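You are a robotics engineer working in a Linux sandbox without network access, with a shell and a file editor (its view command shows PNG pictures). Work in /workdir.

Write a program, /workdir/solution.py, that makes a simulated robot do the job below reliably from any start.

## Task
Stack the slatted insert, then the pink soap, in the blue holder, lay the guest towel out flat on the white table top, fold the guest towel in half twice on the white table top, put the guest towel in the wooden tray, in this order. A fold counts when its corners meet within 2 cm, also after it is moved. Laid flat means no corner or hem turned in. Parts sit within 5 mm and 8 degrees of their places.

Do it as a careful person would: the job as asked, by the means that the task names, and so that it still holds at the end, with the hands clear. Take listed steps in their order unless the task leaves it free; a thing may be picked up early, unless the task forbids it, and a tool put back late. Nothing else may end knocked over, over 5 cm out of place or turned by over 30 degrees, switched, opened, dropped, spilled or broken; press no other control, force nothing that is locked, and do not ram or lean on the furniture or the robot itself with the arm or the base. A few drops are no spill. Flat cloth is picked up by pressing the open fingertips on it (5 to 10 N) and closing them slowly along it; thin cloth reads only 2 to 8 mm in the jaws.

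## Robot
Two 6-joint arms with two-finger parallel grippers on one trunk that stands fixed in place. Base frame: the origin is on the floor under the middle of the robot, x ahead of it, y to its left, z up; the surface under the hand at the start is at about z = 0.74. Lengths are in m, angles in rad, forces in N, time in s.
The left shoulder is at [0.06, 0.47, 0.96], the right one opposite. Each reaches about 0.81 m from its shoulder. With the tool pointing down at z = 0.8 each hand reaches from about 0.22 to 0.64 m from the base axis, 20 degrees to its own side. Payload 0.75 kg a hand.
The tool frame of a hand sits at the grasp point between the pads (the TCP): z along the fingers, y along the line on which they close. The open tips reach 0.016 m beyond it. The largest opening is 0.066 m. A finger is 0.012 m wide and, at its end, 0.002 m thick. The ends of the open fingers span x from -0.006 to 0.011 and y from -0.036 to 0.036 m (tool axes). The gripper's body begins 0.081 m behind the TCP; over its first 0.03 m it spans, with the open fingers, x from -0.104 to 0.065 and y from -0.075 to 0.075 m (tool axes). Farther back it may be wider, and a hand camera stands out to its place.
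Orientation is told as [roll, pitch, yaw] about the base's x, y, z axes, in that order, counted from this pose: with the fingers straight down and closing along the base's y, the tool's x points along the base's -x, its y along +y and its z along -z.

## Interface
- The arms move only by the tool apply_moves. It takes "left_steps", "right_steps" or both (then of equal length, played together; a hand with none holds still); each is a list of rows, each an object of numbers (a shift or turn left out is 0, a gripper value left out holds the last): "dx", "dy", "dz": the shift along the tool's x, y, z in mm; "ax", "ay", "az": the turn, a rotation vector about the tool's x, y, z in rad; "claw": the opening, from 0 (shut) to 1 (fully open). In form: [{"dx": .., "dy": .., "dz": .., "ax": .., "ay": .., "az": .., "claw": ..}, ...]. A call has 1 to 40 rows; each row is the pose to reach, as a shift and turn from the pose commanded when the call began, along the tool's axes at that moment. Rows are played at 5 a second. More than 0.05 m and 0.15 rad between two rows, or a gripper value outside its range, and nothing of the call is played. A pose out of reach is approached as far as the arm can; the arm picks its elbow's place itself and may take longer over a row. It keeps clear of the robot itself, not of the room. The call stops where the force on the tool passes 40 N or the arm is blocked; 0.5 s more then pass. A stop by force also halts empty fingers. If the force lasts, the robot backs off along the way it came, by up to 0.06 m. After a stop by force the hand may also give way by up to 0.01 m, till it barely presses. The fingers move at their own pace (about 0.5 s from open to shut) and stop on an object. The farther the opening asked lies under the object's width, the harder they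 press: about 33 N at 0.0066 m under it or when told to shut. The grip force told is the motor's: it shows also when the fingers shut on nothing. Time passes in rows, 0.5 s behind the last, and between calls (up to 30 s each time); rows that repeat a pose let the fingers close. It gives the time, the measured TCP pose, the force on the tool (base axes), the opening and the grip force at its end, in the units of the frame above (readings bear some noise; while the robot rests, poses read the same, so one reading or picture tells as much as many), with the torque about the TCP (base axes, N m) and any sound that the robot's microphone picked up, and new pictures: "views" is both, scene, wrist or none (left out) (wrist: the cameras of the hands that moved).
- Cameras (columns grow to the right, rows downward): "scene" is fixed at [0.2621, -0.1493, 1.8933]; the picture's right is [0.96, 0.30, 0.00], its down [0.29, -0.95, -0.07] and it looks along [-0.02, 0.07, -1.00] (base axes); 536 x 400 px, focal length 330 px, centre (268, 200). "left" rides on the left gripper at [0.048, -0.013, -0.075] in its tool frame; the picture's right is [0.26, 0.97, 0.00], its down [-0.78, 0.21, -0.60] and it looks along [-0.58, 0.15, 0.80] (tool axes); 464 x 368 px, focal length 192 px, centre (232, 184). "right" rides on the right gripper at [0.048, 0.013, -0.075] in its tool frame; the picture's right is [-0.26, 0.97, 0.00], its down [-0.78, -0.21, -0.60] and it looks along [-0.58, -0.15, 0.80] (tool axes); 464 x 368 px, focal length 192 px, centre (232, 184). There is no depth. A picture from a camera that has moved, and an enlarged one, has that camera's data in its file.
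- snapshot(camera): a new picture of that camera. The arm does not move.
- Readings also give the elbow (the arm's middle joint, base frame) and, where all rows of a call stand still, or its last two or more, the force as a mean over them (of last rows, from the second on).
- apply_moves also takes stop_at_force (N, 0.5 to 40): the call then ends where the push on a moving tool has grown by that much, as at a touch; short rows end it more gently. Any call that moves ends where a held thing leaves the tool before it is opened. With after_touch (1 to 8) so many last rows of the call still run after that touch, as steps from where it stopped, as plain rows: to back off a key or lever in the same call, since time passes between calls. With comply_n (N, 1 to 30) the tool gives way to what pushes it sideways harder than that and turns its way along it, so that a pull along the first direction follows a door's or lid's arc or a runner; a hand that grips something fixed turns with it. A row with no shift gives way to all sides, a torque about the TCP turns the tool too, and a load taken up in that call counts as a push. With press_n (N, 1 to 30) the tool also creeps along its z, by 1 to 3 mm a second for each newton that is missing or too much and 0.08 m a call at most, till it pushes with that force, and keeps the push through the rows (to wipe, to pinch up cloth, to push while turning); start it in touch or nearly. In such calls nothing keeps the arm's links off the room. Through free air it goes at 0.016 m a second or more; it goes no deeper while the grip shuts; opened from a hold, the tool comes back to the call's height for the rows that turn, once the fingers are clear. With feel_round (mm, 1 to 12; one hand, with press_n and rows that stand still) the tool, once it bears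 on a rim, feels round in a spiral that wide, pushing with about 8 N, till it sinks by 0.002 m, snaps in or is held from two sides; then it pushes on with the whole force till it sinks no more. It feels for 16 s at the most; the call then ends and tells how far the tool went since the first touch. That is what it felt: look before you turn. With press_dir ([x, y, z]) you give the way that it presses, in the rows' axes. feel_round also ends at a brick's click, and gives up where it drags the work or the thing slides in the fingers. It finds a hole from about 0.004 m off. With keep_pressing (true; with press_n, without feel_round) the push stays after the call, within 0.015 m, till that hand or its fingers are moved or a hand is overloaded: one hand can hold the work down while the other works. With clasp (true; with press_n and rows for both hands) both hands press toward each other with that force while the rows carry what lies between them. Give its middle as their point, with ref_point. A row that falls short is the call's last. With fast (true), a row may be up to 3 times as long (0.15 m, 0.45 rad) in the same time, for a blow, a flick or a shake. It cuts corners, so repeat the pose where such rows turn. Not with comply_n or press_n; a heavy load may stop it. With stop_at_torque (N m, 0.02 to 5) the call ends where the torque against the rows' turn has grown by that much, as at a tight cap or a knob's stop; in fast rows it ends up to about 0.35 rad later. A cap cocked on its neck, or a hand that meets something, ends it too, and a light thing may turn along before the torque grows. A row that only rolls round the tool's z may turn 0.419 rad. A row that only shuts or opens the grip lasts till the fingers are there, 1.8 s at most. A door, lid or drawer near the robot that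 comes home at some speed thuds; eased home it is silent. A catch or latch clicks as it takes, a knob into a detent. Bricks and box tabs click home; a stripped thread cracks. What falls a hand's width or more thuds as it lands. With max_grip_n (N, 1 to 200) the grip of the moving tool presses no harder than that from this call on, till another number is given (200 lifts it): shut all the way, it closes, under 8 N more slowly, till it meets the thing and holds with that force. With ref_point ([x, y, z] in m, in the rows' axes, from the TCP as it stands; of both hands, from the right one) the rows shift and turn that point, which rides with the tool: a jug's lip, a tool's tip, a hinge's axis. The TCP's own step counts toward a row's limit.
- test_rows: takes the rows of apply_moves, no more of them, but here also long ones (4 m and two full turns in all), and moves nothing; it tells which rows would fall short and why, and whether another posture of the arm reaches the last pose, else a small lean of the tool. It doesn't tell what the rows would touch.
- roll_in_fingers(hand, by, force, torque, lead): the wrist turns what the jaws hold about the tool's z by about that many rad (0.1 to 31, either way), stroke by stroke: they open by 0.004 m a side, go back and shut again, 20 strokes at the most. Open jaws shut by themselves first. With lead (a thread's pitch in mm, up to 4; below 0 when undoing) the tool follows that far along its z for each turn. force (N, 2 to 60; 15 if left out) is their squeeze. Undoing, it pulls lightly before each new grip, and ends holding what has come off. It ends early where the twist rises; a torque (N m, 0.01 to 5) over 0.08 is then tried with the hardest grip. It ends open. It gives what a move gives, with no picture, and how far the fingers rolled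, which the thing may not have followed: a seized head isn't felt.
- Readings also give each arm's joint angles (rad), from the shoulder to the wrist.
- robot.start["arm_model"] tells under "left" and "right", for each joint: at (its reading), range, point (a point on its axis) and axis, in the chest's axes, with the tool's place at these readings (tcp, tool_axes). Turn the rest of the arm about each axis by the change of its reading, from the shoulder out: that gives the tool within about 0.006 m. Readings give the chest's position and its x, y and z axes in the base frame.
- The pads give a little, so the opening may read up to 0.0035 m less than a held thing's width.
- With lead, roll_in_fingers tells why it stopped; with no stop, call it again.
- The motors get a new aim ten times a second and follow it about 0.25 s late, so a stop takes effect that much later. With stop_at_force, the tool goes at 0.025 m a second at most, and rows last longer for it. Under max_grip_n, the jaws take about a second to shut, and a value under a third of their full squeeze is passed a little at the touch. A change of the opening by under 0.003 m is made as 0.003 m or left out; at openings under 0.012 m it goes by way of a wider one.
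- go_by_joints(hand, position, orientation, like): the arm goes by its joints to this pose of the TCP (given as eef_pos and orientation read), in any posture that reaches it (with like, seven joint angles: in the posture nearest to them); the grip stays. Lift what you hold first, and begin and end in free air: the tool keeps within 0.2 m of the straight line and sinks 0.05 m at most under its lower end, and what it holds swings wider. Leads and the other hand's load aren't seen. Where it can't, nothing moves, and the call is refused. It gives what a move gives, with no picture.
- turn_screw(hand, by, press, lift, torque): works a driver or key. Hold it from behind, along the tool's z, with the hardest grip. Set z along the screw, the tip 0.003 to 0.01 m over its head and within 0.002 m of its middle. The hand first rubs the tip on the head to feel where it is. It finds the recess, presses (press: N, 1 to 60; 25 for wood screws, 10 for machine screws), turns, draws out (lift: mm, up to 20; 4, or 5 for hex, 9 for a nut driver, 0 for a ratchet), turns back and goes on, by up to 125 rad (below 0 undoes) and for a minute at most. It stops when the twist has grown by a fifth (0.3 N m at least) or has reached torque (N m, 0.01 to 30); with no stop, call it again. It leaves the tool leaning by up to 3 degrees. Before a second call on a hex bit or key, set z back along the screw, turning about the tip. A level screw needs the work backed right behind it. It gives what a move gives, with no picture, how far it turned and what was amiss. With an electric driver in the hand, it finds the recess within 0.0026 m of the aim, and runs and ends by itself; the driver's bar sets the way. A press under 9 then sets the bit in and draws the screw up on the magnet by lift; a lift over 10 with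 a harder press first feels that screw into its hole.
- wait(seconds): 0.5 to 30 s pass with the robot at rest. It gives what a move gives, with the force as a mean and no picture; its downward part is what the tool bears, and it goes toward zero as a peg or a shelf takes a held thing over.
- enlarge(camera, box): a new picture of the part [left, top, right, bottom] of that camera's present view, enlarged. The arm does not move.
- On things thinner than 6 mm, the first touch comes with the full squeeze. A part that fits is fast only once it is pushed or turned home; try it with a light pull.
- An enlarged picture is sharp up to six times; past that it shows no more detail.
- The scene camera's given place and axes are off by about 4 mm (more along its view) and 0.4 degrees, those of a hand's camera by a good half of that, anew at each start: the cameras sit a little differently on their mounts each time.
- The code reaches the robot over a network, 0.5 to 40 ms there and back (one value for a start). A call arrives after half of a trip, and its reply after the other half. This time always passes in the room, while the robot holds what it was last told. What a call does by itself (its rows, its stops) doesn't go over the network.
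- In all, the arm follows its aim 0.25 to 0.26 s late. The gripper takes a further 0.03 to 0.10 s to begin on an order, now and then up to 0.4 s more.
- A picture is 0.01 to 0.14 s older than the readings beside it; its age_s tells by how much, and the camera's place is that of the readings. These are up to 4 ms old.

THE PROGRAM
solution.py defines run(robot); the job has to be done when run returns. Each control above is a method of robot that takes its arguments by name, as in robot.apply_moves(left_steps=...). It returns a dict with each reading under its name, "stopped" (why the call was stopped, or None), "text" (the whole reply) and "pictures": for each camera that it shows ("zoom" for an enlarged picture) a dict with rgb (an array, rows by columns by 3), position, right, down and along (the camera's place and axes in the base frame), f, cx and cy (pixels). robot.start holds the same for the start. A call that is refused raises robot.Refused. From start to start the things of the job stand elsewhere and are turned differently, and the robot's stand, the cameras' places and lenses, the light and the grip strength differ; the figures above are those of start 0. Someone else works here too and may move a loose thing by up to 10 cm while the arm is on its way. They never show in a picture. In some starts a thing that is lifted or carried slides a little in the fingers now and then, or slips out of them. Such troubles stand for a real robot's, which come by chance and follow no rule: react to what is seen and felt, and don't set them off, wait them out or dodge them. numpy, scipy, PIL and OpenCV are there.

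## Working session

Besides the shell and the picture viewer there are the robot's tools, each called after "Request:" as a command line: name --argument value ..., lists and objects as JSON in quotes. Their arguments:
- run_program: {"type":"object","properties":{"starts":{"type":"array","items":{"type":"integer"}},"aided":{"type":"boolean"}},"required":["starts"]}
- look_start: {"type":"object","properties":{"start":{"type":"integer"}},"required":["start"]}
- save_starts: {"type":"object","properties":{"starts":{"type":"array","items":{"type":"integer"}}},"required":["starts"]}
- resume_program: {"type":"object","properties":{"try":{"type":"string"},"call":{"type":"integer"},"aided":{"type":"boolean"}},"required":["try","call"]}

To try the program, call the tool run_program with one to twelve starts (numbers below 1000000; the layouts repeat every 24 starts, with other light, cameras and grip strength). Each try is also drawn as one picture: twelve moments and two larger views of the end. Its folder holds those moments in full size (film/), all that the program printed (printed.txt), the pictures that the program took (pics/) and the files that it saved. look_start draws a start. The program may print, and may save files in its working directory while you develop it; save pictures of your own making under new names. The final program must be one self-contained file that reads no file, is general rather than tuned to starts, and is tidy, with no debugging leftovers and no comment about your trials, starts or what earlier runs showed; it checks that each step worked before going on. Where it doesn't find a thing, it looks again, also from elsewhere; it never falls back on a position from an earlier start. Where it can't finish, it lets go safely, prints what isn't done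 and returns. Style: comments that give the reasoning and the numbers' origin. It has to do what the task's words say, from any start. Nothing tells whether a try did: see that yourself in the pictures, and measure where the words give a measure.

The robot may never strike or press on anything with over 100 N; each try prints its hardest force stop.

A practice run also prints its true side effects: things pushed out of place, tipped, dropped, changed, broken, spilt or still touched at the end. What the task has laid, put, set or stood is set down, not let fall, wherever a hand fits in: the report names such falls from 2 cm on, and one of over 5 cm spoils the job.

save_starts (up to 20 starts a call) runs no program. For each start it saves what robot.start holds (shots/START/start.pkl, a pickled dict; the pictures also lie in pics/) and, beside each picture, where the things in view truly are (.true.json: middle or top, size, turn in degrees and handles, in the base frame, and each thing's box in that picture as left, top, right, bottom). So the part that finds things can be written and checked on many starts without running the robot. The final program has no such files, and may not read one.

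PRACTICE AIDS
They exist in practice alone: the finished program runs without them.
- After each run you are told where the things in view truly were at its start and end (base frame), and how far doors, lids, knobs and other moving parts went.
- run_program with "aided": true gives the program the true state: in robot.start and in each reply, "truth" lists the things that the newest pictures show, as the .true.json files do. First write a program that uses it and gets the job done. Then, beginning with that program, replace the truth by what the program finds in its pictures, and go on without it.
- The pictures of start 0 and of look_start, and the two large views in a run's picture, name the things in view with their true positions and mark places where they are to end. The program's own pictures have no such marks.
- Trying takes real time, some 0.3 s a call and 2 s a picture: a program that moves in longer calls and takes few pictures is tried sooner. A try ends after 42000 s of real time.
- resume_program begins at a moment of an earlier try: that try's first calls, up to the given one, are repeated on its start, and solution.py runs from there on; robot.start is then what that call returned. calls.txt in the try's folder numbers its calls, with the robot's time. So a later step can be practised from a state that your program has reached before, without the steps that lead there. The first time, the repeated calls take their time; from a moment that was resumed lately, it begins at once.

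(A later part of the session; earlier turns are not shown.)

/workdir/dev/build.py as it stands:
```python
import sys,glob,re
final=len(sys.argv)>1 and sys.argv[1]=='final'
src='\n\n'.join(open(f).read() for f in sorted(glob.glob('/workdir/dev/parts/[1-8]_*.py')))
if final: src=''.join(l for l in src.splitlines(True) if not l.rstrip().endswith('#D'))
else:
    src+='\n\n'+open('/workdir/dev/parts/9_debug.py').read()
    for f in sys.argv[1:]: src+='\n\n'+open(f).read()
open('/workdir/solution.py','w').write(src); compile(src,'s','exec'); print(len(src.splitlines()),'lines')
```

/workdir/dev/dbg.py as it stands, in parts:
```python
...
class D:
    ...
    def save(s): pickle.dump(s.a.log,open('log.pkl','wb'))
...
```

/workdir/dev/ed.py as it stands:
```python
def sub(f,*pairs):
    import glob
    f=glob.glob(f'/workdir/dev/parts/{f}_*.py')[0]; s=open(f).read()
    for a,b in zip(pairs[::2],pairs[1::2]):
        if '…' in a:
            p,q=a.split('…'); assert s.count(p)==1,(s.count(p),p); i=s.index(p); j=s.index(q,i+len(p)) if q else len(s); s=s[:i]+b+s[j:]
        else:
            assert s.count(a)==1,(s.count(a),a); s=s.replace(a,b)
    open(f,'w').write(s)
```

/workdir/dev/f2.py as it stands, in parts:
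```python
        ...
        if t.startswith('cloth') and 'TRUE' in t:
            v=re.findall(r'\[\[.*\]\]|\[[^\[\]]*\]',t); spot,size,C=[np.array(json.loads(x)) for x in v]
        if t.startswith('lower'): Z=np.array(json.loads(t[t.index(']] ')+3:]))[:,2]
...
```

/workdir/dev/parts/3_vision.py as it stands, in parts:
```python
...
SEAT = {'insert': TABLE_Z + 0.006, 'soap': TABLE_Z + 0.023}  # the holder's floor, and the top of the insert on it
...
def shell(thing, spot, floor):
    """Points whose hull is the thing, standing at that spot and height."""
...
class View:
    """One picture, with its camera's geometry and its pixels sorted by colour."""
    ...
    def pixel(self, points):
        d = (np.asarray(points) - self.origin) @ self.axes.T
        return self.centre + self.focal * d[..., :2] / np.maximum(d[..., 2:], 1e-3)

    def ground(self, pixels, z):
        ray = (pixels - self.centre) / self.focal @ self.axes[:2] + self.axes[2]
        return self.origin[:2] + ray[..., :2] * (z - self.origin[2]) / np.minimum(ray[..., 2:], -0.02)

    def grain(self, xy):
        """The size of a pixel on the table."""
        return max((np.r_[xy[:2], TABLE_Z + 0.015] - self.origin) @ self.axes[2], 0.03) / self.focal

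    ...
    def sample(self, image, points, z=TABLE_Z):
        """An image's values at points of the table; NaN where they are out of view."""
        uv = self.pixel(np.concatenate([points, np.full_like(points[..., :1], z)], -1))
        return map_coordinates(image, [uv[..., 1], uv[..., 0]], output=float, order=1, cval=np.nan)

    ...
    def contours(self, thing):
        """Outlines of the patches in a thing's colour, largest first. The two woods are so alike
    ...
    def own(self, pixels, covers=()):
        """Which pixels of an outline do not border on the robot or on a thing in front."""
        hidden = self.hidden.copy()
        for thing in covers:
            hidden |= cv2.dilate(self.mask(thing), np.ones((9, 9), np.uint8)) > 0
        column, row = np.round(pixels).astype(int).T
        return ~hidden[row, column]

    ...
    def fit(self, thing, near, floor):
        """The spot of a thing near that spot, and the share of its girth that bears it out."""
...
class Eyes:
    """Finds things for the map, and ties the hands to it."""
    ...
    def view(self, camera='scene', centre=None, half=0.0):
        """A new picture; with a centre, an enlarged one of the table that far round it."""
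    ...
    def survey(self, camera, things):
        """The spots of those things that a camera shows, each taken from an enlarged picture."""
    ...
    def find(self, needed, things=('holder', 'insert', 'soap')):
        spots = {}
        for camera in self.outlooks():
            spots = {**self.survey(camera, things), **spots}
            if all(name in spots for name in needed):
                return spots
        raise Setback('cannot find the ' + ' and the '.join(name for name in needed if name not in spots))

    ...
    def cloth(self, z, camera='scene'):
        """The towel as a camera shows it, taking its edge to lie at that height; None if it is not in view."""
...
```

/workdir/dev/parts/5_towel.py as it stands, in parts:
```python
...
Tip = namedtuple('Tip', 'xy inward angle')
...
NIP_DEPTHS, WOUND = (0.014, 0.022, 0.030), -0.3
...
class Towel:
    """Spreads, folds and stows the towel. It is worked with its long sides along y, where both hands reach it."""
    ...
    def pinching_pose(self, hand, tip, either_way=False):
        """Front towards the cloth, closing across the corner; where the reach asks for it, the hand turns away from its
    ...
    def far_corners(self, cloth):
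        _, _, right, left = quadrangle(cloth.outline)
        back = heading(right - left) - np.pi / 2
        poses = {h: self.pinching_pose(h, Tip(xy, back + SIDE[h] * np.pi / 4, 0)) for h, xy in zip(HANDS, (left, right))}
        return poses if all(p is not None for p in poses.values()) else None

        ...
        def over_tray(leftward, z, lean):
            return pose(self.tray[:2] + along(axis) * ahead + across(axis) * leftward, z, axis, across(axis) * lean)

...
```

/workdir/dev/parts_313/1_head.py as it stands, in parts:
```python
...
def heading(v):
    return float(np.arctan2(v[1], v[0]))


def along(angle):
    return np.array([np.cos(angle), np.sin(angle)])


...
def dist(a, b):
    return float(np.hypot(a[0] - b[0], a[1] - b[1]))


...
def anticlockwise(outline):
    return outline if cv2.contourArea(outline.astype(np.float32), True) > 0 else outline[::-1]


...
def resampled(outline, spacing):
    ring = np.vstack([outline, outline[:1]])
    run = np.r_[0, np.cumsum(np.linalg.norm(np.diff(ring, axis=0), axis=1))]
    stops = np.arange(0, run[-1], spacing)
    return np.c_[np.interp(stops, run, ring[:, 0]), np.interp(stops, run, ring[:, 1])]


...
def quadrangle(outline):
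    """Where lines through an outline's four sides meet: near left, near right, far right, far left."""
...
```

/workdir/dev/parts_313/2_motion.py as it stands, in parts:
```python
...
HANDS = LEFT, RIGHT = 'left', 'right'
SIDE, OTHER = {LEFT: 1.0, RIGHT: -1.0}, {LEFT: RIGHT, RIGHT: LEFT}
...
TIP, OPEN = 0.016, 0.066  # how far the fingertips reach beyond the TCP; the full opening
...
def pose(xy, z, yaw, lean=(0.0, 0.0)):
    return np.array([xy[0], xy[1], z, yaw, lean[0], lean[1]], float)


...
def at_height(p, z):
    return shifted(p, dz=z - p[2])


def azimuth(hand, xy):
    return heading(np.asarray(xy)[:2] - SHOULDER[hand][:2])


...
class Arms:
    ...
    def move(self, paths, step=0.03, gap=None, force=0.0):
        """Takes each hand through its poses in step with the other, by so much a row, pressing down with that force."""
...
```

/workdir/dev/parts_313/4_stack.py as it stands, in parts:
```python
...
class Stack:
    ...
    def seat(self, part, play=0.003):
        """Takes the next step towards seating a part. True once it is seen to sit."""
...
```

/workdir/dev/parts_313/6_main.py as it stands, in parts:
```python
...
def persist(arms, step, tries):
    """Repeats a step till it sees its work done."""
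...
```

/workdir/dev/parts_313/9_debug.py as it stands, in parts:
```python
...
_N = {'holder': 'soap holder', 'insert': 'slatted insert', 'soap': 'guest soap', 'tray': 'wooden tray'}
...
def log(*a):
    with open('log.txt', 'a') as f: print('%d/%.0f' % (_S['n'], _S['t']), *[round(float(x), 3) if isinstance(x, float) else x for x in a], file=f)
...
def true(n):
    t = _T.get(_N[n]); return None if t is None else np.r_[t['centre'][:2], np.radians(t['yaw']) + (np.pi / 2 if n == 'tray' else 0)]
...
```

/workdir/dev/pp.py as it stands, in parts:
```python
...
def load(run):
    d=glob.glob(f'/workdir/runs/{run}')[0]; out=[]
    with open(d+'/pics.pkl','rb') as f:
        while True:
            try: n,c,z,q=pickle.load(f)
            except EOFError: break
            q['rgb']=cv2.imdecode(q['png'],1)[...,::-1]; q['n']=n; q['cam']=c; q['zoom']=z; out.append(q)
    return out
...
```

View /workdir/m1.png

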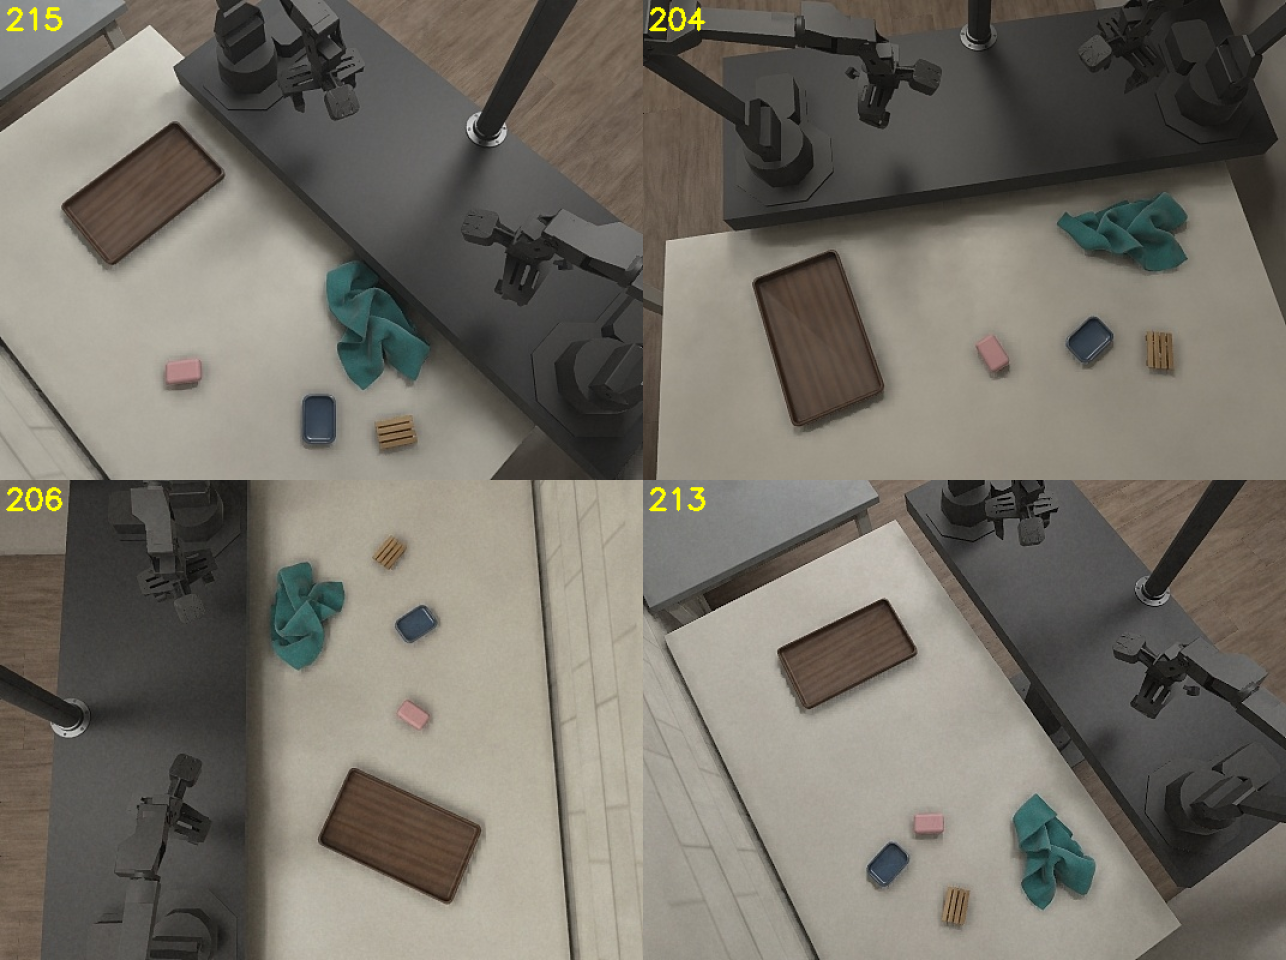

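```bash
cd /workdir/dev; python3 - <<'E'
from ed import sub
sub(3,"        drop = np.median(np.nan_to_num(…\n    def view(",
"""        drops = np.ma.masked_invalid(light[xs > 0.25, :-2] - light[xs > 0.25, 2:])
        shown = np.flatnonzero((drops.count(0) > 2) & (ys[2:] > 0.2))
        drop = np.ma.median(drops[:, shown], axis=0)
        self.left_edge = ys[shown[np.argmax(drop) if drop.max() > 0.15 else -1]]  # out of view, no table is counted on
""",
"    def clutter(self):",
'''    def in_view(self, spot):
        """Whether the scene camera shows all of a small thing at that spot."""
        scene = self.whole['scene']
        return np.isfinite(scene.sample(scene.light, spot[:2] + 0.06 * along(np.arange(8) * np.pi / 4).T, SEAT['soap'])).all()

    def look_down(self, spot):
        """The small things round a spot, as the left hand's camera shows them from close above and beside the fingers."""
        aim, yaw = self.arms.aim[LEFT], azimuth(LEFT, spot)
        self.arms.move({LEFT: [at_height(aim, max(aim[2], 0.87)), pose(spot[:2] - along(yaw) * 0.10, 0.85, yaw)]}, gap=OPEN)
        return {name: seen for name, seen in self.survey(LEFT, SMALL).items() if dist(seen, spot) < 0.13}

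    def clutter(self):''',
"things=('holder', 'insert', 'soap')):","things=SMALL):",
"DARKEST = {","SMALL = 'holder', 'insert', 'soap'\nDARKEST = {")
sub(4,"        self.grid = eyes.grid[::2, ::2].reshape(-1, 2)\n",
'''        self.nook = None  # where the holder was last put or seen, if the scene camera does not show that place
        self.grid = eyes.grid[::2, ::2].reshape(-1, 2)

    def look(self, *parts):
        """The spots of the holder and of those parts. From high up a hand's camera errs by centimetres, so a
        holder that the scene camera does not show is looked at from close above, along with what is in it."""
        near = {} if self.nook is None else self.eyes.look_down(self.nook)
        if 'holder' not in near or self.eyes.in_view(near['holder']):
            near = {}
        spots = {**self.eyes.find([name for name in ('holder', *parts) if name not in near]), **near}
        self.keep_track(spots['holder'])
        return spots if near or self.nook is None else {**spots, **self.eyes.look_down(self.nook)}

    def keep_track(self, holder):
        self.towel.stack, self.nook = holder, None if self.eyes.in_view(holder) else holder
''',
"""        spots = self.eyes.find(['holder', part])
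        holder = self.towel.stack = spots['holder']
""","""        spots = self.look(part)
        holder = spots['holder']
""",
"        if thing == 'holder' and part == 'soap':  #","        if thing == 'holder':\n            self.keep_track(goal)\n        if thing == 'holder' and part == 'soap':  #",
"self.arms, self.eyes.find(['holder'])","self.arms, self.look()")
sub(5,"    if folds == 1 and not all(0.120","""    if folds == 1 and not cloth.own[np.argmax(cloth.outline[:, 0])]:  # the strip runs out of the picture
        return 0.125 < width < 0.160
    if folds == 1 and not all(0.120""")
E
cd ..; python3 dev/build.py; cat > /tmp/le.py <<'E'
import sys; sys.path[:0]=['/workdir','/workdir/dev']
from pp import *; import solution as S
F=pickle.load(open('/workdir/dev/firsts.pkl','rb'))
class A:
    def park(s): pass
    def snapshot(s,camera): return {'pictures':{'scene':s.q}}
T={}
for k,q in F.items():
    for t in q.get('truth') or []:
        if t['name']=='white table top': T[k]=t.get('top') or t['centre']
out=[]
for k,q in sorted(F.items()):
    a=A(); a.robot=a; a.q=q; e=S.Eyes(a)
    if k in T: out.append('%d:%d/%d'%(k,round((e.left_edge-T[k][1]-.65)*100),round((e.near_edge-T[k][0]+.35)*100)))
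print(*out)
E
python3 /tmp/le.py
cat > dev/v1.py <<'E'
import glob,re,sys,numpy as np
R=[]
for d in sorted(glob.glob('/workdir/runs/%s*'%sys.argv[1])):
    k=int(d.split('start')[1]); v=None; G=[]
    for l in open(d+'/log.txt'):
        if m:=re.search(r'gaps \[(\d+), (\d+)\]',l): g=[int(m[1]),int(m[2])]
        if m:=re.search(r'NOTE v(.*)',l): v=list(map(int,m[1].split(',')))+g; low=[]
        if v and ' lower ' in l: low.append(np.array(eval(l[l.index(']] ')+3:]))); est=np.array(eval(l[l.index('[['):l.index(']] ')+2]))
        if v and ' down [[' in l: dn=np.array(eval(l[l.index(']] ')+3:])); hd=np.array(eval(l[l.index('[['):l.index(']] ')+2]))
        if v and 'FOLD1' in l:
            f=[int(x) for m in re.findall(r'\[(-?\d+), (-?\d+),',l) for x in m]
            lo=np.argsort(low[0][:,2])[:2]; lo=lo[np.argsort(low[0][lo,1])]
            drag=dn[lo,0]-low[1][lo,0]; err=est[::-1,0]-low[1][lo,0]
            R.append([k]+v+f+list(drag)+list(err)); v=None
R=np.array(R); np.save('/workdir/dev/v1.npy',R)
R=R[(R[:,7]<30)]
X=np.c_[np.ones(len(R)),R[:,1]-10,R[:,2],R[:,3]+13,R[:,4]-6]
np.set_printoptions(precision=2,suppress=True,linewidth=200)
print(len(R),'cols: const(liftR10,liftL0,s-13,ax6) liftR liftL s axR')
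for j,n in zip(range(7,15),['aR','sR','aL','sL','dragR','dragL','errR','errL']):
    b=np.linalg.lstsq(X,R[:,j],rcond=None)[0]; r=R[:,j]-X@b; se=np.sqrt(np.diag(np.linalg.inv(X.T@X)))*r.std()
    m={k:r[R[:,0]==k].mean() for k in sorted(set(R[:,0]))}; w=np.array([x-m[k] for x,k in zip(r,R[:,0])])
    print(n,b,'se',se,'sd %.1f within %.1f'%(r.std(),np.sqrt((w**2).sum()/(len(w)-len(m)))),np.round(list(m.values())).astype(int))
E
python3 dev/v1.py 314
```

```text
1668 lines
0:-1/5 1:0/-1 2:-1/4 3:-1/0 4:-1/-1 5:-1/5 6:-2/6 7:-2/5 8:-1/0 9:-3/5 10:-2/5 12:-2/5 14:-1/5 15:1/0 17:-2/-1 18:-1/0 21:0/0 22:0/5 48:-1/5 50:-2/4 51:0/1 52:-5/-1 56:-2/0 58:0/5 63:0/-1 65:0/0 66:-2/-1 70:-8/5 74:-1/6 75:-1/0 80:-2/1 82:-1/4 86:-2/5 87:-2/0 89:-1/0 90:-2/-1 95:-1/11 97:0/0 103:-1/5 107:-1/6 109:-2/4 112:-1/0 116:-1/0 120:-1/7 125:-2/5 131:-1/5 138:-1/0 168:-2/6 169:-1/0 170:-1/5 171:-1/0 172:-1/0 174:-3/5 175:-1/5 176:-1/0 177:-1/4 178:-2/5 181:-3/4 182:1/5 193:-2/0 194:-1/5 195:-2/0 196:-1/-1 197:-1/4 198:0/6 199:-1/4 200:-2/0 201:0/5 202:-1/5 203:-1/4 204:-1/5 205:-1/5 206:-2/5 207:0/0 208:-2/0 209:-2/0 210:-1/-1 211:-1/4 212:-2/-1 213:-2/0 214:-2/5 215:-1/11 216:0/5
49 cols: const(liftR10,liftL0,s-13,ax6) liftR liftL s axR
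aR [2.19 0.1  0.4  0.39 0.73] se [1.44 0.16 0.2  0.23 0.28] sd 7.6 within 7.6 [ 5 -1 -7  2 -7  1  4 -3  1  3  0]
sR [-2.78  0.02 -0.02  0.64  0.4 ] se [0.82 0.09 0.12 0.13 0.16] sd 4.3 within 4.2 [ 3  0 -4  0 -2  1  4 -2  0  1 -1]
aL [ 8.87 -0.16  0.63 -0.76  0.02] se [1.47 0.16 0.21 0.23 0.28] sd 7.8 within 7.8 [  1  -2 -10   4  -3   3  -1   4   1   3  -1]
sL [-13.83   0.21   0.     0.47   0.13] se [0.96 0.1  0.14 0.15 0.18] sd 5.1 within 4.7 [-1  4  2 -8 -3 -1  3 -2 -2  2  2]
dragR [ 8.37 -0.23 -0.3  -0.56  0.37] se [0.79 0.09 0.11 0.13 0.15] sd 4.2 within 4.6 [-1 -1  2  1  0  0  1  0  1 -2 -1]
dragL [-1.18  0.08 -0.02  0.2  -0.15] se [0.37 0.04 0.05 0.06 0.07] sd 1.9 within 1.9 [-1  2  0 -1  0 -1  0  1 -1  2  0]
errR [-1.29  0.06 -0.05  0.05  0.05] se [0.96 0.1  0.14 0.15 0.19] sd 5.1 within 1.3 [ 3  4  3  1  4 -6 -2 -6  9 -2 -4]
errL [-2.05  0.09 -0.03 -0.08  0.04] se [0.86 0.09 0.12 0.14 0.17] sd 4.6 within 1.2 [ 4  8  2  0  3 -5  0 -8  5  2 -5]
```

```bash
cd /workdir; cat > dev/v2.py <<'E'
import glob,re,sys,numpy as np
R=[]
for d in sorted(glob.glob('/workdir/runs/31[34]*')):
    k=int(d.split('start')[1]); low=[]; C=None
    for l in open(d+'/log.txt'):
        if ' cloth ' in l and 'TRUE' in l and not low: C=np.array(eval(l[l.index('[['):]))
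        if "pinch ('l'" in l and "('r'" in l and not low: P=[np.array(eval(a))[:2]+np.array(eval(b))[:2] for a,b in re.findall(r"', (\[.*?\]), (\[.*?\])",l)]
        if (m:=re.search(r'gaps \[(\d+), (\d+)\]',l)) and not low: g=[int(m[1]),int(m[2])]
        if ' lower ' in l and '[[' in l: low.append(np.array(eval(l[l.index(']] ')+3:]))); est=np.array(eval(l[l.index('[['):l.index(']] ')+2]))
        if ' down [[' in l: dn=np.array(eval(l[l.index(']] ')+3:])); hd=np.array(eval(l[l.index('[['):l.index(']] ')+2]))
        if 'FOLD1' in l and len(low)==2:
            f=[list(map(int,m)) for m in re.findall(r'\[(-?\d+), (-?\d+), (-?\d+)',l)][::-1]
            o=np.argsort(low[0][:,2]); lo,up=o[:2],o[2:]; lo=lo[np.argsort(-low[0][lo,1])]; up=up[np.argsort(-low[0][up,1])]
            for h in (0,1):
                shift=est[h]-low[1][lo[h],:2]
                R.append([k,h,*f[h],g[h],*(dn[up[h]]-dn[lo[h]]),*(dn[up[h],:2]+shift-hd[h]),*(C[up[h],:2]+shift-P[h]),C[up[h],2],*(low[1][up[h],:2]-low[1][lo[h],:2]),dn[lo[h],2],dn[lo[h],0]-low[1][lo[h],0],low[1][lo[h],0]-low[0][lo[h],0],low[0][lo[h],0]-low[0][up[h],0]])
        if 'FOLD1' in l or 'SETB' in l: low=[]
R=np.array(R); R=R[abs(R[:,2])<30]
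N='k h a s z gap dna dns dnz tipx tipy depx depy z0 mida mids lowz drag drag0 first'.split()
for h in (1,0):
    r=R[R[:,1]==h]; print('hand',h,len(r))
    print(' '.join('%s %.0f±%.1f r%.2f/%.2f;'%(n,r[:,j].mean(),r[:,j].std(),np.corrcoef(r[:,j],r[:,2])[0,1],np.corrcoef(r[:,j],r[:,3])[0,1]) for j,n in enumerate(N) if j>1))
r=R[R[:,1]==1]; print(r[np.argsort(r[:,2])][::2][:,[0,2,3,4,5,6,7,9,10,11,12,13,16,17,18,19]])
E
python3 dev/v2.py
```

```text
hand 1 65
a 3±8.4 r1.00/0.67; s -2±5.2 r0.67/1.00; z 8±6.8 r-0.11/-0.11; gap 29±7.5 r0.39/0.26; dna -5±6.2 r0.58/0.47; dns -9±5.1 r0.05/0.49; dnz 18±6.6 r0.00/-0.13; tipx 1±3.1 r0.33/0.16; tipy -6±4.3 r-0.35/-0.11; depx 10±5.6 r0.54/0.31; depy -9±2.9 r-0.08/-0.21; z0 744±2.2 r0.18/0.00; mida -48±7.0 r0.44/0.32; mids -4±7.4 r-0.04/0.30; lowz 745±2.0 r-0.10/-0.12; drag 7±5.4 r-0.42/-0.40; drag0 5±6.1 r-0.24/-0.20; first 99±19.0 r-0.26/-0.18;
hand 0 66
a 9±8.1 r1.00/-0.66; s -12±5.3 r-0.66/1.00; z 5±3.5 r-0.63/0.37; gap 28±5.5 r-0.00/0.27; dna -1±3.6 r0.39/0.02; dns -11±4.3 r-0.16/0.52; dnz 19±5.5 r0.15/-0.09; tipx 3±3.1 r0.14/0.24; tipy 6±4.9 r0.18/0.10; depx 10±5.1 r0.47/-0.15; depy 9±3.2 r-0.15/0.21; z0 743±1.0 r0.14/0.02; mida -35±8.2 r0.29/-0.17; mids -7±6.0 r0.19/0.04; lowz 745±2.6 r-0.17/0.05; drag -1±2.2 r-0.48/0.44; drag0 -11±8.1 r-0.29/0.37; first 97±19.0 r-0.18/0.01;
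[[205 -10  -8  10  23 -13 -10  -2  -1   0  -7 743 744   9   5 106]
 [210  -9   0   7  24  -8  -3  -2  -2   7  -9 743 743   2   2 118]
 [197  -8   2   6  29  -5   3   3  -1  -2 -19 745 751   9   9  66]
 [198  -7 -10  13  16  -9  -5  -1   3   5  -6 748 743  11   7 112]
 [209  -7   5   6  24  -7  -2   0  -7  10 -14 743 746  12   9  96]
 [213  -7 -13   8  42 -17 -15   5 -14  19  -9 743 746  26  13  97]
 [211  -5  -6   4  21 -13 -12  -3  -5   4 -10 743 743   6  14 119]
 [207  -5 -10  11  22  -9  -3   1  -2   4  -9 746 743   5   0 122]
 [216  -4  -9   1  25 -10 -11  -1  -3  13  -5 743 745   7   6  97]
 [214  -3  -7   6  21  -9 -11   1  -1  13  -3 743 744   9   5 106]
 [207  -2 -10   8  25  -5 -12   0  -5   3  -8 744 743  11   1 136]
 [213  -2  -6  25  36  -5 -13   3  -9  11 -11 746 743   7   9  80]
 [207  -1  -3   9  22  -5 -13   1  -9  12 -10 743 743   5   2 125]
 [194   0  -2   9  23  -5  -8   4  -3  13  -8 743 743  11   6 108]
 [216   1  -5   8  24  -5  -4   1  -3   3  -6 743 743   3   0  96]
 [206   2  -1   8  21  -5  -2   0   2   0  -8 743 747   1   5 115]
 [212   3  -4  15  40   0 -11   5  -8  13  -9 745 745   2   2  61]
 [194   3  -1  11  30   1  -8   1  -7   9  -9 745 743   8  21  60]
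 [204   4  -7   6  24 -10  -9   3  -7  12  -8 743 749  14  12  89]
 [210   5  -6   5  27  -6 -19  -3 -14  10 -13 743 743  10   9  78]
 [209   6  -7  14  35   1 -14   1  -7  14  -6 748 743   1   0 109]
 [210   8   3   3  21  -4  -4  -3   1  16  -5 743 744   0   6 112]
 [205   9  -1  26  44  -2 -16   4  -6   2  -9 745 743   3  12  94]
 [211   9   3   1  42  -9 -13   2 -11  12 -11 743 745  12   1 111]
 [210   9  -3   1  22  -9 -16   0 -10  12 -13 743 743   7   6  75]
 [216  10   4   0  24  -1  -1   1  -5  15  -8 743 745   0   1  89]
 [213  11   0   1  32  -2  -8   4  -9  17 -12 744 745   1   2  87]
 [204  12   0   0  24   2  -8   4  -6  17  -8 743 745   3  12  90]
 [213  14   4  26  40  13  -2   8  -8  17  -8 748 743   0   4  65]
 [193  16   2  -1  39  -7  -5   5  -4  16  -4 743 744  10  12 117]
 [208  17   4  31  50   8 -10  14 -24  19 -18 754 743   1 -14  45]
 [214  19  -4   0  25   1 -15   1  -6  16 -11 745 747   5   3  92]
 [211  20   5   1  40   2  -4   1 -10  11 -14 743 748   0  -6 107]]
```

```bash
cd /workdir; cat > dev/v3.py <<'E'
import sys; sys.path[:0]=['/workdir','/workdir/dev']
from pp import *; import solution as S, os, re
from multiprocessing import Pool
def one(d):
    R=[]; k=int(d.split('start')[1]); low=[]; C=None; PP=load(os.path.basename(d)); W=S.View(next(q for q in PP if q['cam']=='scene')).white; PP={q['n']:q for q in PP}
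    for l in open(d+'/log.txt'):
        if ' cloth ' in l and 'TRUE' in l and not low: C=np.array(eval(l[l.index('[['):])); n=int(l.split('/')[0])
        if "pinch ('l'" in l and "('r'" in l and not low: P=[(np.array(eval(a)),np.array(eval(b))) for a,b in re.findall(r"', (\[.*?\]), (\[.*?\])",l)]
        if (m:=re.search(r'gaps \[(\d+), (\d+)\]',l)) and not low: g=[int(m[1]),int(m[2])]
        if ' lower ' in l and '[[' in l: low.append(np.array(eval(l[l.index(']] ')+3:]))); est=np.array(eval(l[l.index('[['):l.index(']] ')+2]))
        if 'FOLD1' in l and len(low)==2:
            f=[list(map(int,m)) for m in re.findall(r'\[(-?\d+), (-?\d+), (-?\d+)',l)][::-1]
            o=np.argsort(low[0][:,2]); lo,up=o[:2],o[2:]; lo=lo[np.argsort(-low[0][lo,1])]; up=up[np.argsort(-low[0][up,1])]
            v=S.View(PP[n],W); O=S.resampled(S.anticlockwise(v.ground(v.contours('towel')[0],.745)),.002); Q=S.quadrangle(O)[[3,2]]*1000; O=O*1000
            for h in (0,1):
                shift=est[h]-low[1][lo[h],:2]; tip=O[np.argmax(O@[1,1-2*h])]; p,e=P[h]
                R.append([k,h,*f[h],g[h],*shift,*(Q[h]-p[:2]),*e[:2],*(tip-Q[h]),*(C[up[h],:2]-tip),*(tip-p[:2]-e[:2]),*(C[up[h],:2]-tip+shift),np.hypot(*p[4:])/10,p[3]/10,e[2]])
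        if 'FOLD1' in l or 'SETB' in l: low=[]
    return R
with Pool(6) as p: R=np.array(sum(p.map(one,sorted(glob.glob('/workdir/runs/31[34]*'))),[]))
R=R[abs(R[:,2])<30]; np.save('/workdir/dev/v3.npy',R)
N='k h a s z gap shx shy aimx aimy ex ey tipx tipy truex truey knownx knowny unkx unky lean yaw ez'.split()
for h in (1,0):
    r=R[R[:,1]==h]; print('hand',h,len(r)); ks=set(r[:,0]); w=r-np.array([r[r[:,0]==k].mean(0) for k in r[:,0]])
    print(' '.join('%s %.0f±%.1f(w%.1f) r%.2f/%.2f;'%(n,r[:,j].mean(),r[:,j].std(),np.sqrt((w[:,j]**2).sum()/(len(w)-len(ks))),np.corrcoef(r[:,j],r[:,2])[0,1],np.corrcoef(r[:,j],r[:,3])[0,1]) for j,n in enumerate(N) if j>1))
E
python3 dev/v3.py
```

```text
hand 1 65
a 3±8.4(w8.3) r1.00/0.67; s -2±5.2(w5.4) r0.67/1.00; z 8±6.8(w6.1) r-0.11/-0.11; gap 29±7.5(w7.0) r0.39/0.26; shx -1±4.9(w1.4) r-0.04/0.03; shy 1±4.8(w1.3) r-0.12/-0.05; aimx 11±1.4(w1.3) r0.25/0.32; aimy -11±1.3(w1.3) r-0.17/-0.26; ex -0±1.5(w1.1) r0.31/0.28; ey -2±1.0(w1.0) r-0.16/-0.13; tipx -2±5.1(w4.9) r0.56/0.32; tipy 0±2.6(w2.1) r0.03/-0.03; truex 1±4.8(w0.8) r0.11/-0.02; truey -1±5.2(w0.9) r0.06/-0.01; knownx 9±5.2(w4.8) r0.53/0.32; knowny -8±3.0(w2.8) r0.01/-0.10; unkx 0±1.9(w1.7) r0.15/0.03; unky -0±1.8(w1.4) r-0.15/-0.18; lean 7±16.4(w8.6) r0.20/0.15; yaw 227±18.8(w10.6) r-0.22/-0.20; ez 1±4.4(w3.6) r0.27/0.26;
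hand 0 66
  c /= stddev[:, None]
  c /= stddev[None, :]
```

```bash
cd /workdir; cat > dev/v4.py <<'E'
import sys; sys.path[:0]=['/workdir','/workdir/dev']
from pp import *; import solution as S, os, re, json
from multiprocessing import Pool
def one(d):
    R=[]; k=int(d.split('start')[1]); PP=load(os.path.basename(d)); W=S.View(next(q for q in PP if q['cam']=='scene')).white; PP={q['n']:q for q in PP}; order=None; Z=None; last=''
    def outline(n,z): v=S.View(PP[n],W); return S.resampled(S.anticlockwise(v.ground(v.contours('towel')[0],z)),.002)
    for l in open(d+'/log.txt'):
        t=l.split(' ',1)[1].strip()
        if t.startswith('cloth') and 'TRUE' in t:
            v=re.findall(r'\[\[.*\]\]|\[[^\[\]]*\]',t); spot,size,C=[np.array(json.loads(x)) for x in v]; n=int(l.split('/')[0])
        if "pinch ('l'" in l and "('r'" in l: P=[np.array(eval(a))[:2]+np.array(eval(b))[:2] for a,b in re.findall(r"', (\[.*?\]), (\[.*?\])",l)]; C0,n0,sp0,sz0=C,n,spot,size
        if t.startswith('lower') and '[[' in t:
            Z=np.array(json.loads(t[t.index(']] ')+3:]))[:,2]; O=outline(n0,.745)*1000
            shift=np.mean([O[np.argmax(O@u)]-C0[np.argmax(C0[:,:2]@u),:2] for u in ([1,1],[1,-1],[-1,1],[-1,-1])],0)
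        if t.startswith('NOTE g'): g=list(map(int,t[6:].split('z')[0].split('/')))
        if t.startswith('end [') and Z is not None:
            far=np.flatnonzero(C[:,0]>400); near=np.flatnonzero(C[:,0]<=400); order=list(far[np.argsort(Z[far])])+list(near[np.argsort(-Z[near])]); C1=C
            corner=np.array(eval(t[4:t.index(']')+1])); way=float(t[t.index(']')+1:].split()[0])
        if t.startswith('half'): v=t.split(); half=int(v[4])-int(v[3]),int(v[5])
        if 'SETB' in t: order=None
        if t.startswith('REL 2') and order:
            ro=lambda an:np.array([[np.cos(an),np.sin(an)],[-np.sin(an),np.cos(an)]]).T
            c=(C[order]-C[order[1]])[:,:2]@ro(spot[2]/1000); O=outline(n0,.75); Q=S.quadrangle(O)*1000; r0=ro(sp0[2]/1000)
            up,lo=C0[order[2],:2]+shift,C0[order[3],:2]+shift
            R.append([int(os.path.basename(d)[:3]),k,*c[0],*c[2],*c[3],*(c[2]-c[3]),*(c[2]+c[3])/2,int(t.split()[-1]),*g,*(P[0]-up)@r0,*(P[0]-lo)@r0,*(up-lo)@r0,*(P[0]-Q[0])@r0,*half,*(corner-C1[order[1],:2]-shift)@ro(way),way*100,S.dist(Q[0],Q[1]),S.dist(Q[2],Q[3]),*(C[order[1],:2]-C1[order[1],:2]),C[order[2],2],C[order[3],2],*size]); order=None
    return R
with Pool(6) as p: R=np.array(sum(p.map(one,[d for r in ('292','305','312','313','315','316') for d in sorted(glob.glob(f'/workdir/runs/{r}*'))]),[]))
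np.save('/workdir/dev/v4.npy',R); print(len(R)); R=R[R[:,12]<45]
N='run k L1u L1v L3u L3v L4u L4v du dv mu mv Q gl gr upu upv lou lov f1u f1v qu qv len ahead cu cv way wn wf mvx mvy z3 z4 sl sw'.split()
print(len(R),'corr with du dv mu mv gl')
for j,n in enumerate(N):
    if j>1: print('%s %.0f±%.1f'%(n,R[:,j].mean(),R[:,j].std()),*['%.2f'%np.corrcoef(R[:,j],R[:,i])[0,1] for i in (8,9,10,11,13)])
E
python3 dev/v4.py
```

```text
58
57 corr with du dv mu mv gl
L1u -4±4.3 0.35 -0.12 -0.06 -0.18 -0.29
L1v -4±9.5 -0.23 -0.07 0.09 0.19 0.23
L3u 1±9.6 0.64 -0.60 0.94 -0.32 -0.32
L3v -1±6.5 -0.47 0.53 -0.53 0.82 0.37
L4u -11±7.5 -0.14 -0.14 0.89 -0.30 0.04
L4v -2±6.8 0.27 -0.58 -0.04 0.84 0.14
du 12±7.2 1.00 -0.66 0.32 -0.11 -0.47
dv 2±7.4 -0.66 1.00 -0.43 -0.05 0.19
mu -5±7.8 0.32 -0.43 1.00 -0.34 -0.18
mv -2±5.5 -0.11 -0.05 -0.34 1.00 0.30
Q 20±7.5 0.22 0.08 -0.44 -0.16 -0.24
gl 57±7.7 -0.47 0.19 -0.18 0.30 1.00
gr 96±62.3 0.12 -0.20 0.16 -0.28 0.07
upu 7±6.0 0.53 -0.67 0.31 0.14 -0.17
upv -24±4.9 0.23 -0.42 0.33 0.09 -0.23
lou 20±2.1 0.36 -0.54 0.24 0.18 0.01
lov -16±4.5 -0.27 0.53 -0.15 -0.18 -0.03
f1u 14±4.9 -0.50 0.60 -0.28 -0.10 0.21
f1v 8±6.8 -0.35 0.66 -0.34 -0.19 0.15
qu 20±1.3 0.09 -0.22 0.23 -0.09 0.18
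qv -17±1.1 -0.12 0.05 -0.18 0.45 0.07
len 196±3.5 -0.10 0.28 -0.51 0.12 0.15
ahead -55±10.6 0.04 -0.02 0.02 0.08 0.02
cu -2±2.2 0.19 -0.24 0.28 -0.09 -0.04
cv 2±2.7 -0.39 0.21 -0.14 0.10 0.33
way -2±6.0 -0.16 0.30 -0.31 -0.24 -0.06
wn 137±2.4 0.09 0.16 0.06 -0.06 -0.32
wf 134±2.2 0.17 -0.28 0.16 0.08 0.06
mvx 8±11.8 -0.09 0.15 -0.42 0.18 0.20
mvy -2±3.8 0.06 0.00 0.25 -0.25 -0.23
z3 756±4.3 -0.30 0.40 -0.28 -0.24 0.01
z4 766±4.2 0.24 0.05 -0.04 -0.13 -0.35
sl 204±4.1 0.54 -0.36 0.14 -0.15 -0.34
sw 145±4.3 0.02 0.02 -0.25 -0.08 0.06
```

```bash
cd /workdir
cd dev; python3 - <<'E'
from ed import sub
sub(5,"    def far_corners(self, cloth):…        return poses if all",
'''    def far_corners(self, cloth):
        """Pinching poses for the flat towel's far side. They go by its very tips, as the hem between them bows by up to 1 cm."""
        _, _, right, left = quadrangle(cloth.outline)
        inward = {h: heading(right - left) - np.pi / 2 + SIDE[h] * np.pi / 4 for h in HANDS}
        poses = {h: self.pinching_pose(h, Tip(cloth.outline[np.argmin(cloth.outline @ along(way))], way, 0)) for h, way in inward.items()}
''',
"        # short there. At the right end it is laid 1 cm over…        if 'vary'",
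"""        # short there. At the right end it is laid 1 cm over, which the lower layer makes up when it is drawn to the tray;
        # that hand keeps a little higher, so that its layer does not settle early and drag the lower one along.
        allowance, lift = {LEFT: (0.0, -0.015), RIGHT: (0.009, -0.015)}, {LEFT: 0.0, RIGHT: 0.008}
""",
"NIP_DEPTHS, WOUND = (0.014, 0.022, 0.030), -0.3\n","",
"for depth in NIP_DEPTHS:","for depth in (0.014, 0.022, 0.030):",
"over_tray(0.09, 0.81, WOUND)","over_tray(0.09, 0.81, -0.3)",
"over_tray(-0.03, 0.81, WOUND)","over_tray(-0.03, 0.81, -0.3)",
"Turning the hand upright bends","Turning the hand past upright bends",
"(0.215, 0.158))","(0.215, 0.168))")
sub(6,"""              ('sighting the tray', towel.sight_tray, 4),
              ('the towel laid out, folded twice and in the tray', towel.step, 130)]
    undone = [name for name, *_ in dropwhile(lambda stage: persist(arms, *stage[1:]), stages)]
""","""              ('the towel laid out, folded twice and in the tray', fold_and_stow)]
    undone = [name for name, _ in dropwhile(lambda stage: stage[1](), stages)]
""",
"lambda: stack.seat('insert'), 20)","lambda: persist(arms, lambda: stack.seat('insert'), 30))",
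"lambda: stack.seat('soap'), 20)","lambda: persist(arms, lambda: stack.seat('soap'), 30))",
"    stages = [(","""
    def fold_and_stow():
        persist(arms, towel.sight_tray, 3)  # a help to the right hand, but no part of the job
        return persist(arms, towel.step, 130)  # from heap to tray it is about ten steps, and folds that miss are done again

    stages = [(""")
E
cd ..; python3 dev/build.py; ls shots | wc -l
```

```text
1672 lines
40
```

Request:
save_starts --starts '[300,301,302,303,304,305,306,307,308,309,310,311,312,313,314,315,316,317,318,319]'

```text
shots/300: start.pkl, pics/000_scene.true.json, pics/000_right.true.json, pics/000_left.true.json
shots/301: start.pkl, pics/000_scene.true.json, pics/000_right.true.json, pics/000_left.true.json
shots/302: start.pkl, pics/000_scene.true.json, pics/000_right.true.json, pics/000_left.true.json
shots/303: start.pkl, pics/000_scene.true.json, pics/000_right.true.json, pics/000_left.true.json
shots/304: start.pkl, pics/000_scene.true.json, pics/000_right.true.json, pics/000_left.true.json
shots/305: start.pkl, pics/000_scene.true.json, pics/000_right.true.json, pics/000_left.true.json
shots/306: start.pkl, pics/000_scene.true.json, pics/000_right.true.json, pics/000_left.true.json
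shots/307: start.pkl, pics/000_scene.true.json, pics/000_right.true.json, pics/000_left.true.json
shots/308: start.pkl, pics/000_scene.true.json, pics/000_right.true.json, pics/000_left.true.json
shots/309: start.pkl, pics/000_scene.true.json, pics/000_right.true.json, pics/000_left.true.json
shots/310: start.pkl, pics/000_scene.true.json, pics/000_right.true.json, pics/000_left.true.json
shots/311: start.pkl, pics/000_scene.true.json, pics/000_right.true.json, pics/000_left.true.json
shots/312: start.pkl, pics/000_scene.true.json, pics/000_right.true.json, pics/000_left.true.json
shots/313: start.pkl, pics/000_scene.true.json, pics/000_right.true.json, pics/000_left.true.json
shots/314: start.pkl, pics/000_scene.true.json, pics/000_right.true.json, pics/000_left.true.json
shots/315: start.pkl, pics/000_scene.true.json, pics/000_right.true.json, pics/000_left.true.json
shots/316: start.pkl, pics/000_scene.true.json, pics/000_right.true.json, pics/000_left.true.json
shots/317: start.pkl, pics/000_scene.true.json, pics/000_right.true.json, pics/000_left.true.json
shots/318: start.pkl, pics/000_scene.true.json, pics/000_right.true.json, pics/000_left.true.json
shots/319: start.pkl, pics/000_scene.true.json, pics/000_right.true.json, pics/000_left.true.json
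```

```bash
cd /workdir; ls shots/300 shots/300/pics; head -c 700 shots/300/pics/*scene*.true.json
```

```text
shots/300:
pics
start.pkl

shots/300/pics:
000_left.json
000_left.png
000_left.true.json
000_right.json
000_right.png
000_right.true.json
000_scene.json
000_scene.png
000_scene.true.json
{"time_s": 0.0, "things": [{"name": "soap holder", "centre": [0.527, 0.11, 0.748], "size": [0.092, 0.066, 0.016], "yaw": -58.0, "tilt": 0, "foot_top_z": [0.74, 0.756], "box": [176, 94, 216, 132]}, {"name": "slatted insert", "centre": [0.572, 0.247, 0.748], "size": [0.074, 0.05, 0.017], "yaw": 166.0, "tilt": 0, "foot_top_z": [0.74, 0.757], "box": [128, 82, 154, 114]}, {"name": "guest soap", "centre": [0.523, -0.093, 0.753], "size": [0.07, 0.045, 0.026], "yaw": -158.0, "tilt": 0, "foot_top_z": [0.74, 0.766], "box": [264, 94, 289, 125]}, {"name": "guest towel", "centre": [0.3, 0.262, 0.76], "corners": [[0.333, 0.146, 0.754], [0.389, 0.367, 0.743], [0.244, 0.359, 0.771], [0.251, 0.112, 0.755]], 
```

Request:
save_starts --starts '[320,321,322,323,324,325,326,327,328,329,330,331,332,333,334,335,336,337,338,339]'

```text
shots/320: start.pkl, pics/000_scene.true.json, pics/000_right.true.json, pics/000_left.true.json
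shots/321: start.pkl, pics/000_scene.true.json, pics/000_right.true.json, pics/000_left.true.json
shots/322: start.pkl, pics/000_scene.true.json, pics/000_right.true.json, pics/000_left.true.json
shots/323: start.pkl, pics/000_scene.true.json, pics/000_right.true.json, pics/000_left.true.json
shots/324: start.pkl, pics/000_scene.true.json, pics/000_right.true.json, pics/000_left.true.json
shots/325: start.pkl, pics/000_scene.true.json, pics/000_right.true.json, pics/000_left.true.json
shots/326: start.pkl, pics/000_scene.true.json, pics/000_right.true.json, pics/000_left.true.json
shots/327: start.pkl, pics/000_scene.true.json, pics/000_right.true.json, pics/000_left.true.json
shots/328: start.pkl, pics/000_scene.true.json, pics/000_right.true.json, pics/000_left.true.json
shots/329: start.pkl, pics/000_scene.true.json, pics/000_right.true.json, pics/000_left.true.json
shots/330: start.pkl, pics/000_scene.true.json, pics/000_right.true.json, pics/000_left.true.json
shots/331: start.pkl, pics/000_scene.true.json, pics/000_right.true.json, pics/000_left.true.json
shots/332: start.pkl, pics/000_scene.true.json, pics/000_right.true.json, pics/000_left.true.json
shots/333: start.pkl, pics/000_scene.true.json, pics/000_right.true.json, pics/000_left.true.json
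shots/334: start.pkl, pics/000_scene.true.json, pics/000_right.true.json, pics/000_left.true.json
shots/335: start.pkl, pics/000_scene.true.json, pics/000_right.true.json, pics/000_left.true.json
shots/336: start.pkl, pics/000_scene.true.json, pics/000_right.true.json, pics/000_left.true.json
shots/337: start.pkl, pics/000_scene.true.json, pics/000_right.true.json, pics/000_left.true.json
shots/338: start.pkl, pics/000_scene.true.json, pics/000_right.true.json, pics/000_left.true.json
shots/339: start.pkl, pics/000_scene.true.json, pics/000_right.true.json, pics/000_left.true.json
```

Request:
save_starts --starts '[340,341,342,343,344,345,346,347,348,349,350,351,352,353,354,355,356,357,358,359]'

```text
shots/340: start.pkl, pics/000_scene.true.json, pics/000_right.true.json, pics/000_left.true.json
shots/341: start.pkl, pics/000_scene.true.json, pics/000_right.true.json, pics/000_left.true.json
shots/342: start.pkl, pics/000_scene.true.json, pics/000_right.true.json, pics/000_left.true.json
shots/343: start.pkl, pics/000_scene.true.json, pics/000_right.true.json, pics/000_left.true.json
shots/344: start.pkl, pics/000_scene.true.json, pics/000_right.true.json, pics/000_left.true.json
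shots/345: start.pkl, pics/000_scene.true.json, pics/000_right.true.json, pics/000_left.true.json
shots/346: start.pkl, pics/000_scene.true.json, pics/000_right.true.json, pics/000_left.true.json
shots/347: start.pkl, pics/000_scene.true.json, pics/000_right.true.json, pics/000_left.true.json
shots/348: start.pkl, pics/000_scene.true.json, pics/000_right.true.json, pics/000_left.true.json
shots/349: start.pkl, pics/000_scene.true.json, pics/000_right.true.json, pics/000_left.true.json
shots/350: start.pkl, pics/000_scene.true.json, pics/000_right.true.json, pics/000_left.true.json
shots/351: start.pkl, pics/000_scene.true.json, pics/000_right.true.json, pics/000_left.true.json
shots/352: start.pkl, pics/000_scene.true.json, pics/000_right.true.json, pics/000_left.true.json
shots/353: start.pkl, pics/000_scene.true.json, pics/000_right.true.json, pics/000_left.true.json
shots/354: start.pkl, pics/000_scene.true.json, pics/000_right.true.json, pics/000_left.true.json
shots/355: start.pkl, pics/000_scene.true.json, pics/000_right.true.json, pics/000_left.true.json
shots/356: start.pkl, pics/000_scene.true.json, pics/000_right.true.json, pics/000_left.true.json
shots/357: start.pkl, pics/000_scene.true.json, pics/000_right.true.json, pics/000_left.true.json
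shots/358: start.pkl, pics/000_scene.true.json, pics/000_right.true.json, pics/000_left.true.json
shots/359: start.pkl, pics/000_scene.true.json, pics/000_right.true.json, pics/000_left.true.json
```

Request:
save_starts --starts '[360,361,362,363,364,365,366,367,368,369,370,371,372,373,374,375,376,377,382,383]'

```text
shots/360: start.pkl, pics/000_scene.true.json, pics/000_right.true.json, pics/000_left.true.json
shots/361: start.pkl, pics/000_scene.true.json, pics/000_right.true.json, pics/000_left.true.json
shots/362: start.pkl, pics/000_scene.true.json, pics/000_right.true.json, pics/000_left.true.json
shots/363: start.pkl, pics/000_scene.true.json, pics/000_right.true.json, pics/000_left.true.json
shots/364: start.pkl, pics/000_scene.true.json, pics/000_right.true.json, pics/000_left.true.json
shots/365: start.pkl, pics/000_scene.true.json, pics/000_right.true.json, pics/000_left.true.json
shots/366: start.pkl, pics/000_scene.true.json, pics/000_right.true.json, pics/000_left.true.json
shots/367: start.pkl, pics/000_scene.true.json, pics/000_right.true.json, pics/000_left.true.json
shots/368: start.pkl, pics/000_scene.true.json, pics/000_right.true.json, pics/000_left.true.json
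shots/369: start.pkl, pics/000_scene.true.json, pics/000_right.true.json, pics/000_left.true.json
shots/370: start.pkl, pics/000_scene.true.json, pics/000_right.true.json, pics/000_left.true.json
shots/371: start.pkl, pics/000_scene.true.json, pics/000_right.true.json, pics/000_left.true.json
shots/372: start.pkl, pics/000_scene.true.json, pics/000_right.true.json, pics/000_left.true.json
shots/373: start.pkl, pics/000_scene.true.json, pics/000_right.true.json, pics/000_left.true.json
shots/374: start.pkl, pics/000_scene.true.json, pics/000_right.true.json, pics/000_left.true.json
shots/375: start.pkl, pics/000_scene.true.json, pics/000_right.true.json, pics/000_left.true.json
shots/376: start.pkl, pics/000_scene.true.json, pics/000_right.true.json, pics/000_left.true.json
shots/377: start.pkl, pics/000_scene.true.json, pics/000_right.true.json, pics/000_left.true.json
shots/382: start.pkl, pics/000_scene.true.json, pics/000_right.true.json, pics/000_left.true.json
shots/383: start.pkl, pics/000_scene.true.json, pics/000_right.true.json, pics/000_left.true.json
```

```bash
cd /workdir; cat > dev/scan.py <<'E'
import sys,json; sys.path[:0]=['/workdir','/workdir/dev']
from pp import *; import solution as S
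S.log=lambda *a:None
class A:
    def park(s,**k): pass
    def snapshot(s,camera): return {'pictures':{'scene':s.q}}
N={v:k for k,v in S._N.items()}
for k in range(int(sys.argv[1]),int(sys.argv[2])):
    try: st=pickle.load(open(f'/workdir/shots/{k}/start.pkl','rb'))
    except FileNotFoundError: continue
    a=A(); a.robot=a; a.q=st['pictures']['scene']; e=S.Eyes(a); v=e.whole['scene']; h,w=v.light.shape; out=[]
    T={t['name']:t for t in json.load(open(f'/workdir/shots/{k}/pics/000_scene.true.json'))['things']}
    tr=T['towel tray']; tray=np.r_[(tr.get('top') or tr['centre'])[:2],np.radians(tr['yaw'])+np.pi/2]; e.find=lambda *a:{'tray':tray}; tw=S.Towel(a,e)
    tb=T['white table top']; tb=tb.get('top') or tb['centre']
    if not -.04<e.left_edge-tb[1]-.65<.02: out.append('left%d'%round((e.left_edge-tb[1]-.65)*100))
    if abs(e.near_edge-max(tb[0]-.35,.22))>.025: out.append('near%.2f/%.2f'%(e.near_edge,tb[0]-.35))
    pts={'berth':(.58,tw.middle+.33),'strip':(.69,tw.lane),'flatL':(.55,tw.middle+.21),'flatR':(.55,tw.middle-.21),'draw':(.42,.42)}
    for n,t in T.items():
        if n in N and n!='wooden tray': pts[N[n]]=t['centre'][:2]
    for i,p in enumerate(S.shell('tray',tray,0)[[1,5,9,13],:2]): pts['tray%d'%i]=p
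    m={n:min(*(p:=v.pixel(np.r_[xy,.76])),w-p[0],h-p[1])*v.grain(np.array(xy)) for n,xy in pts.items()}
    out+=['%s:%d'%(n,x*1000) for n,x in m.items() if x<(.06 if n in('berth','holder','insert','soap') else .015)]
    for cam in ('scene','left','right'):
        q=st['pictures'][cam]; u=S.View(q); sat=(np.asarray(q['rgb']).max(2)>=250).mean()
        if sat>.05: out.append('%s sat%.2f'%(cam,sat))
        if not 4.85<u.white[2] or np.hypot(u.white[0]+.04,u.white[1]+.08)>.11: out.append('%s white%s'%(cam,u.white.round(2)))
        for t in json.load(open(f'/workdir/shots/{k}/pics/000_{cam}.true.json'))['things']:
            if t['name'] in N and cam=='scene':
                n=N[t['name']]; sp=np.r_[t['centre'][:2],np.radians(t['yaw'])+(np.pi/2 if n=='tray' else 0)]
                f,sc=u.fit(n,sp,.74); hid=np.nanmean(u.sample(u.hidden.astype(float),S.shell(n,sp,0)[:,:2],.755))
                if sc<.5 and hid<.2: out.append('%s?%.2f'%(n,sc))
    if out: print(k,*out)
E
python3 dev/scan.py 300 400 2>&1
```

```text
Traceback (most recent call last):
  File "/workdir/dev/scan.py", line 13, in <module>
    tr=T['towel tray']; tray=np.r_[(tr.get('top') or tr['centre'])[:2],np.radians(tr['yaw'])+np.pi/2]; e.find=lambda *a:{'tray':tray}; tw=S.Towel(a,e)
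       ~^^^^^^^^^^^^^^
KeyError: 'towel tray'
```

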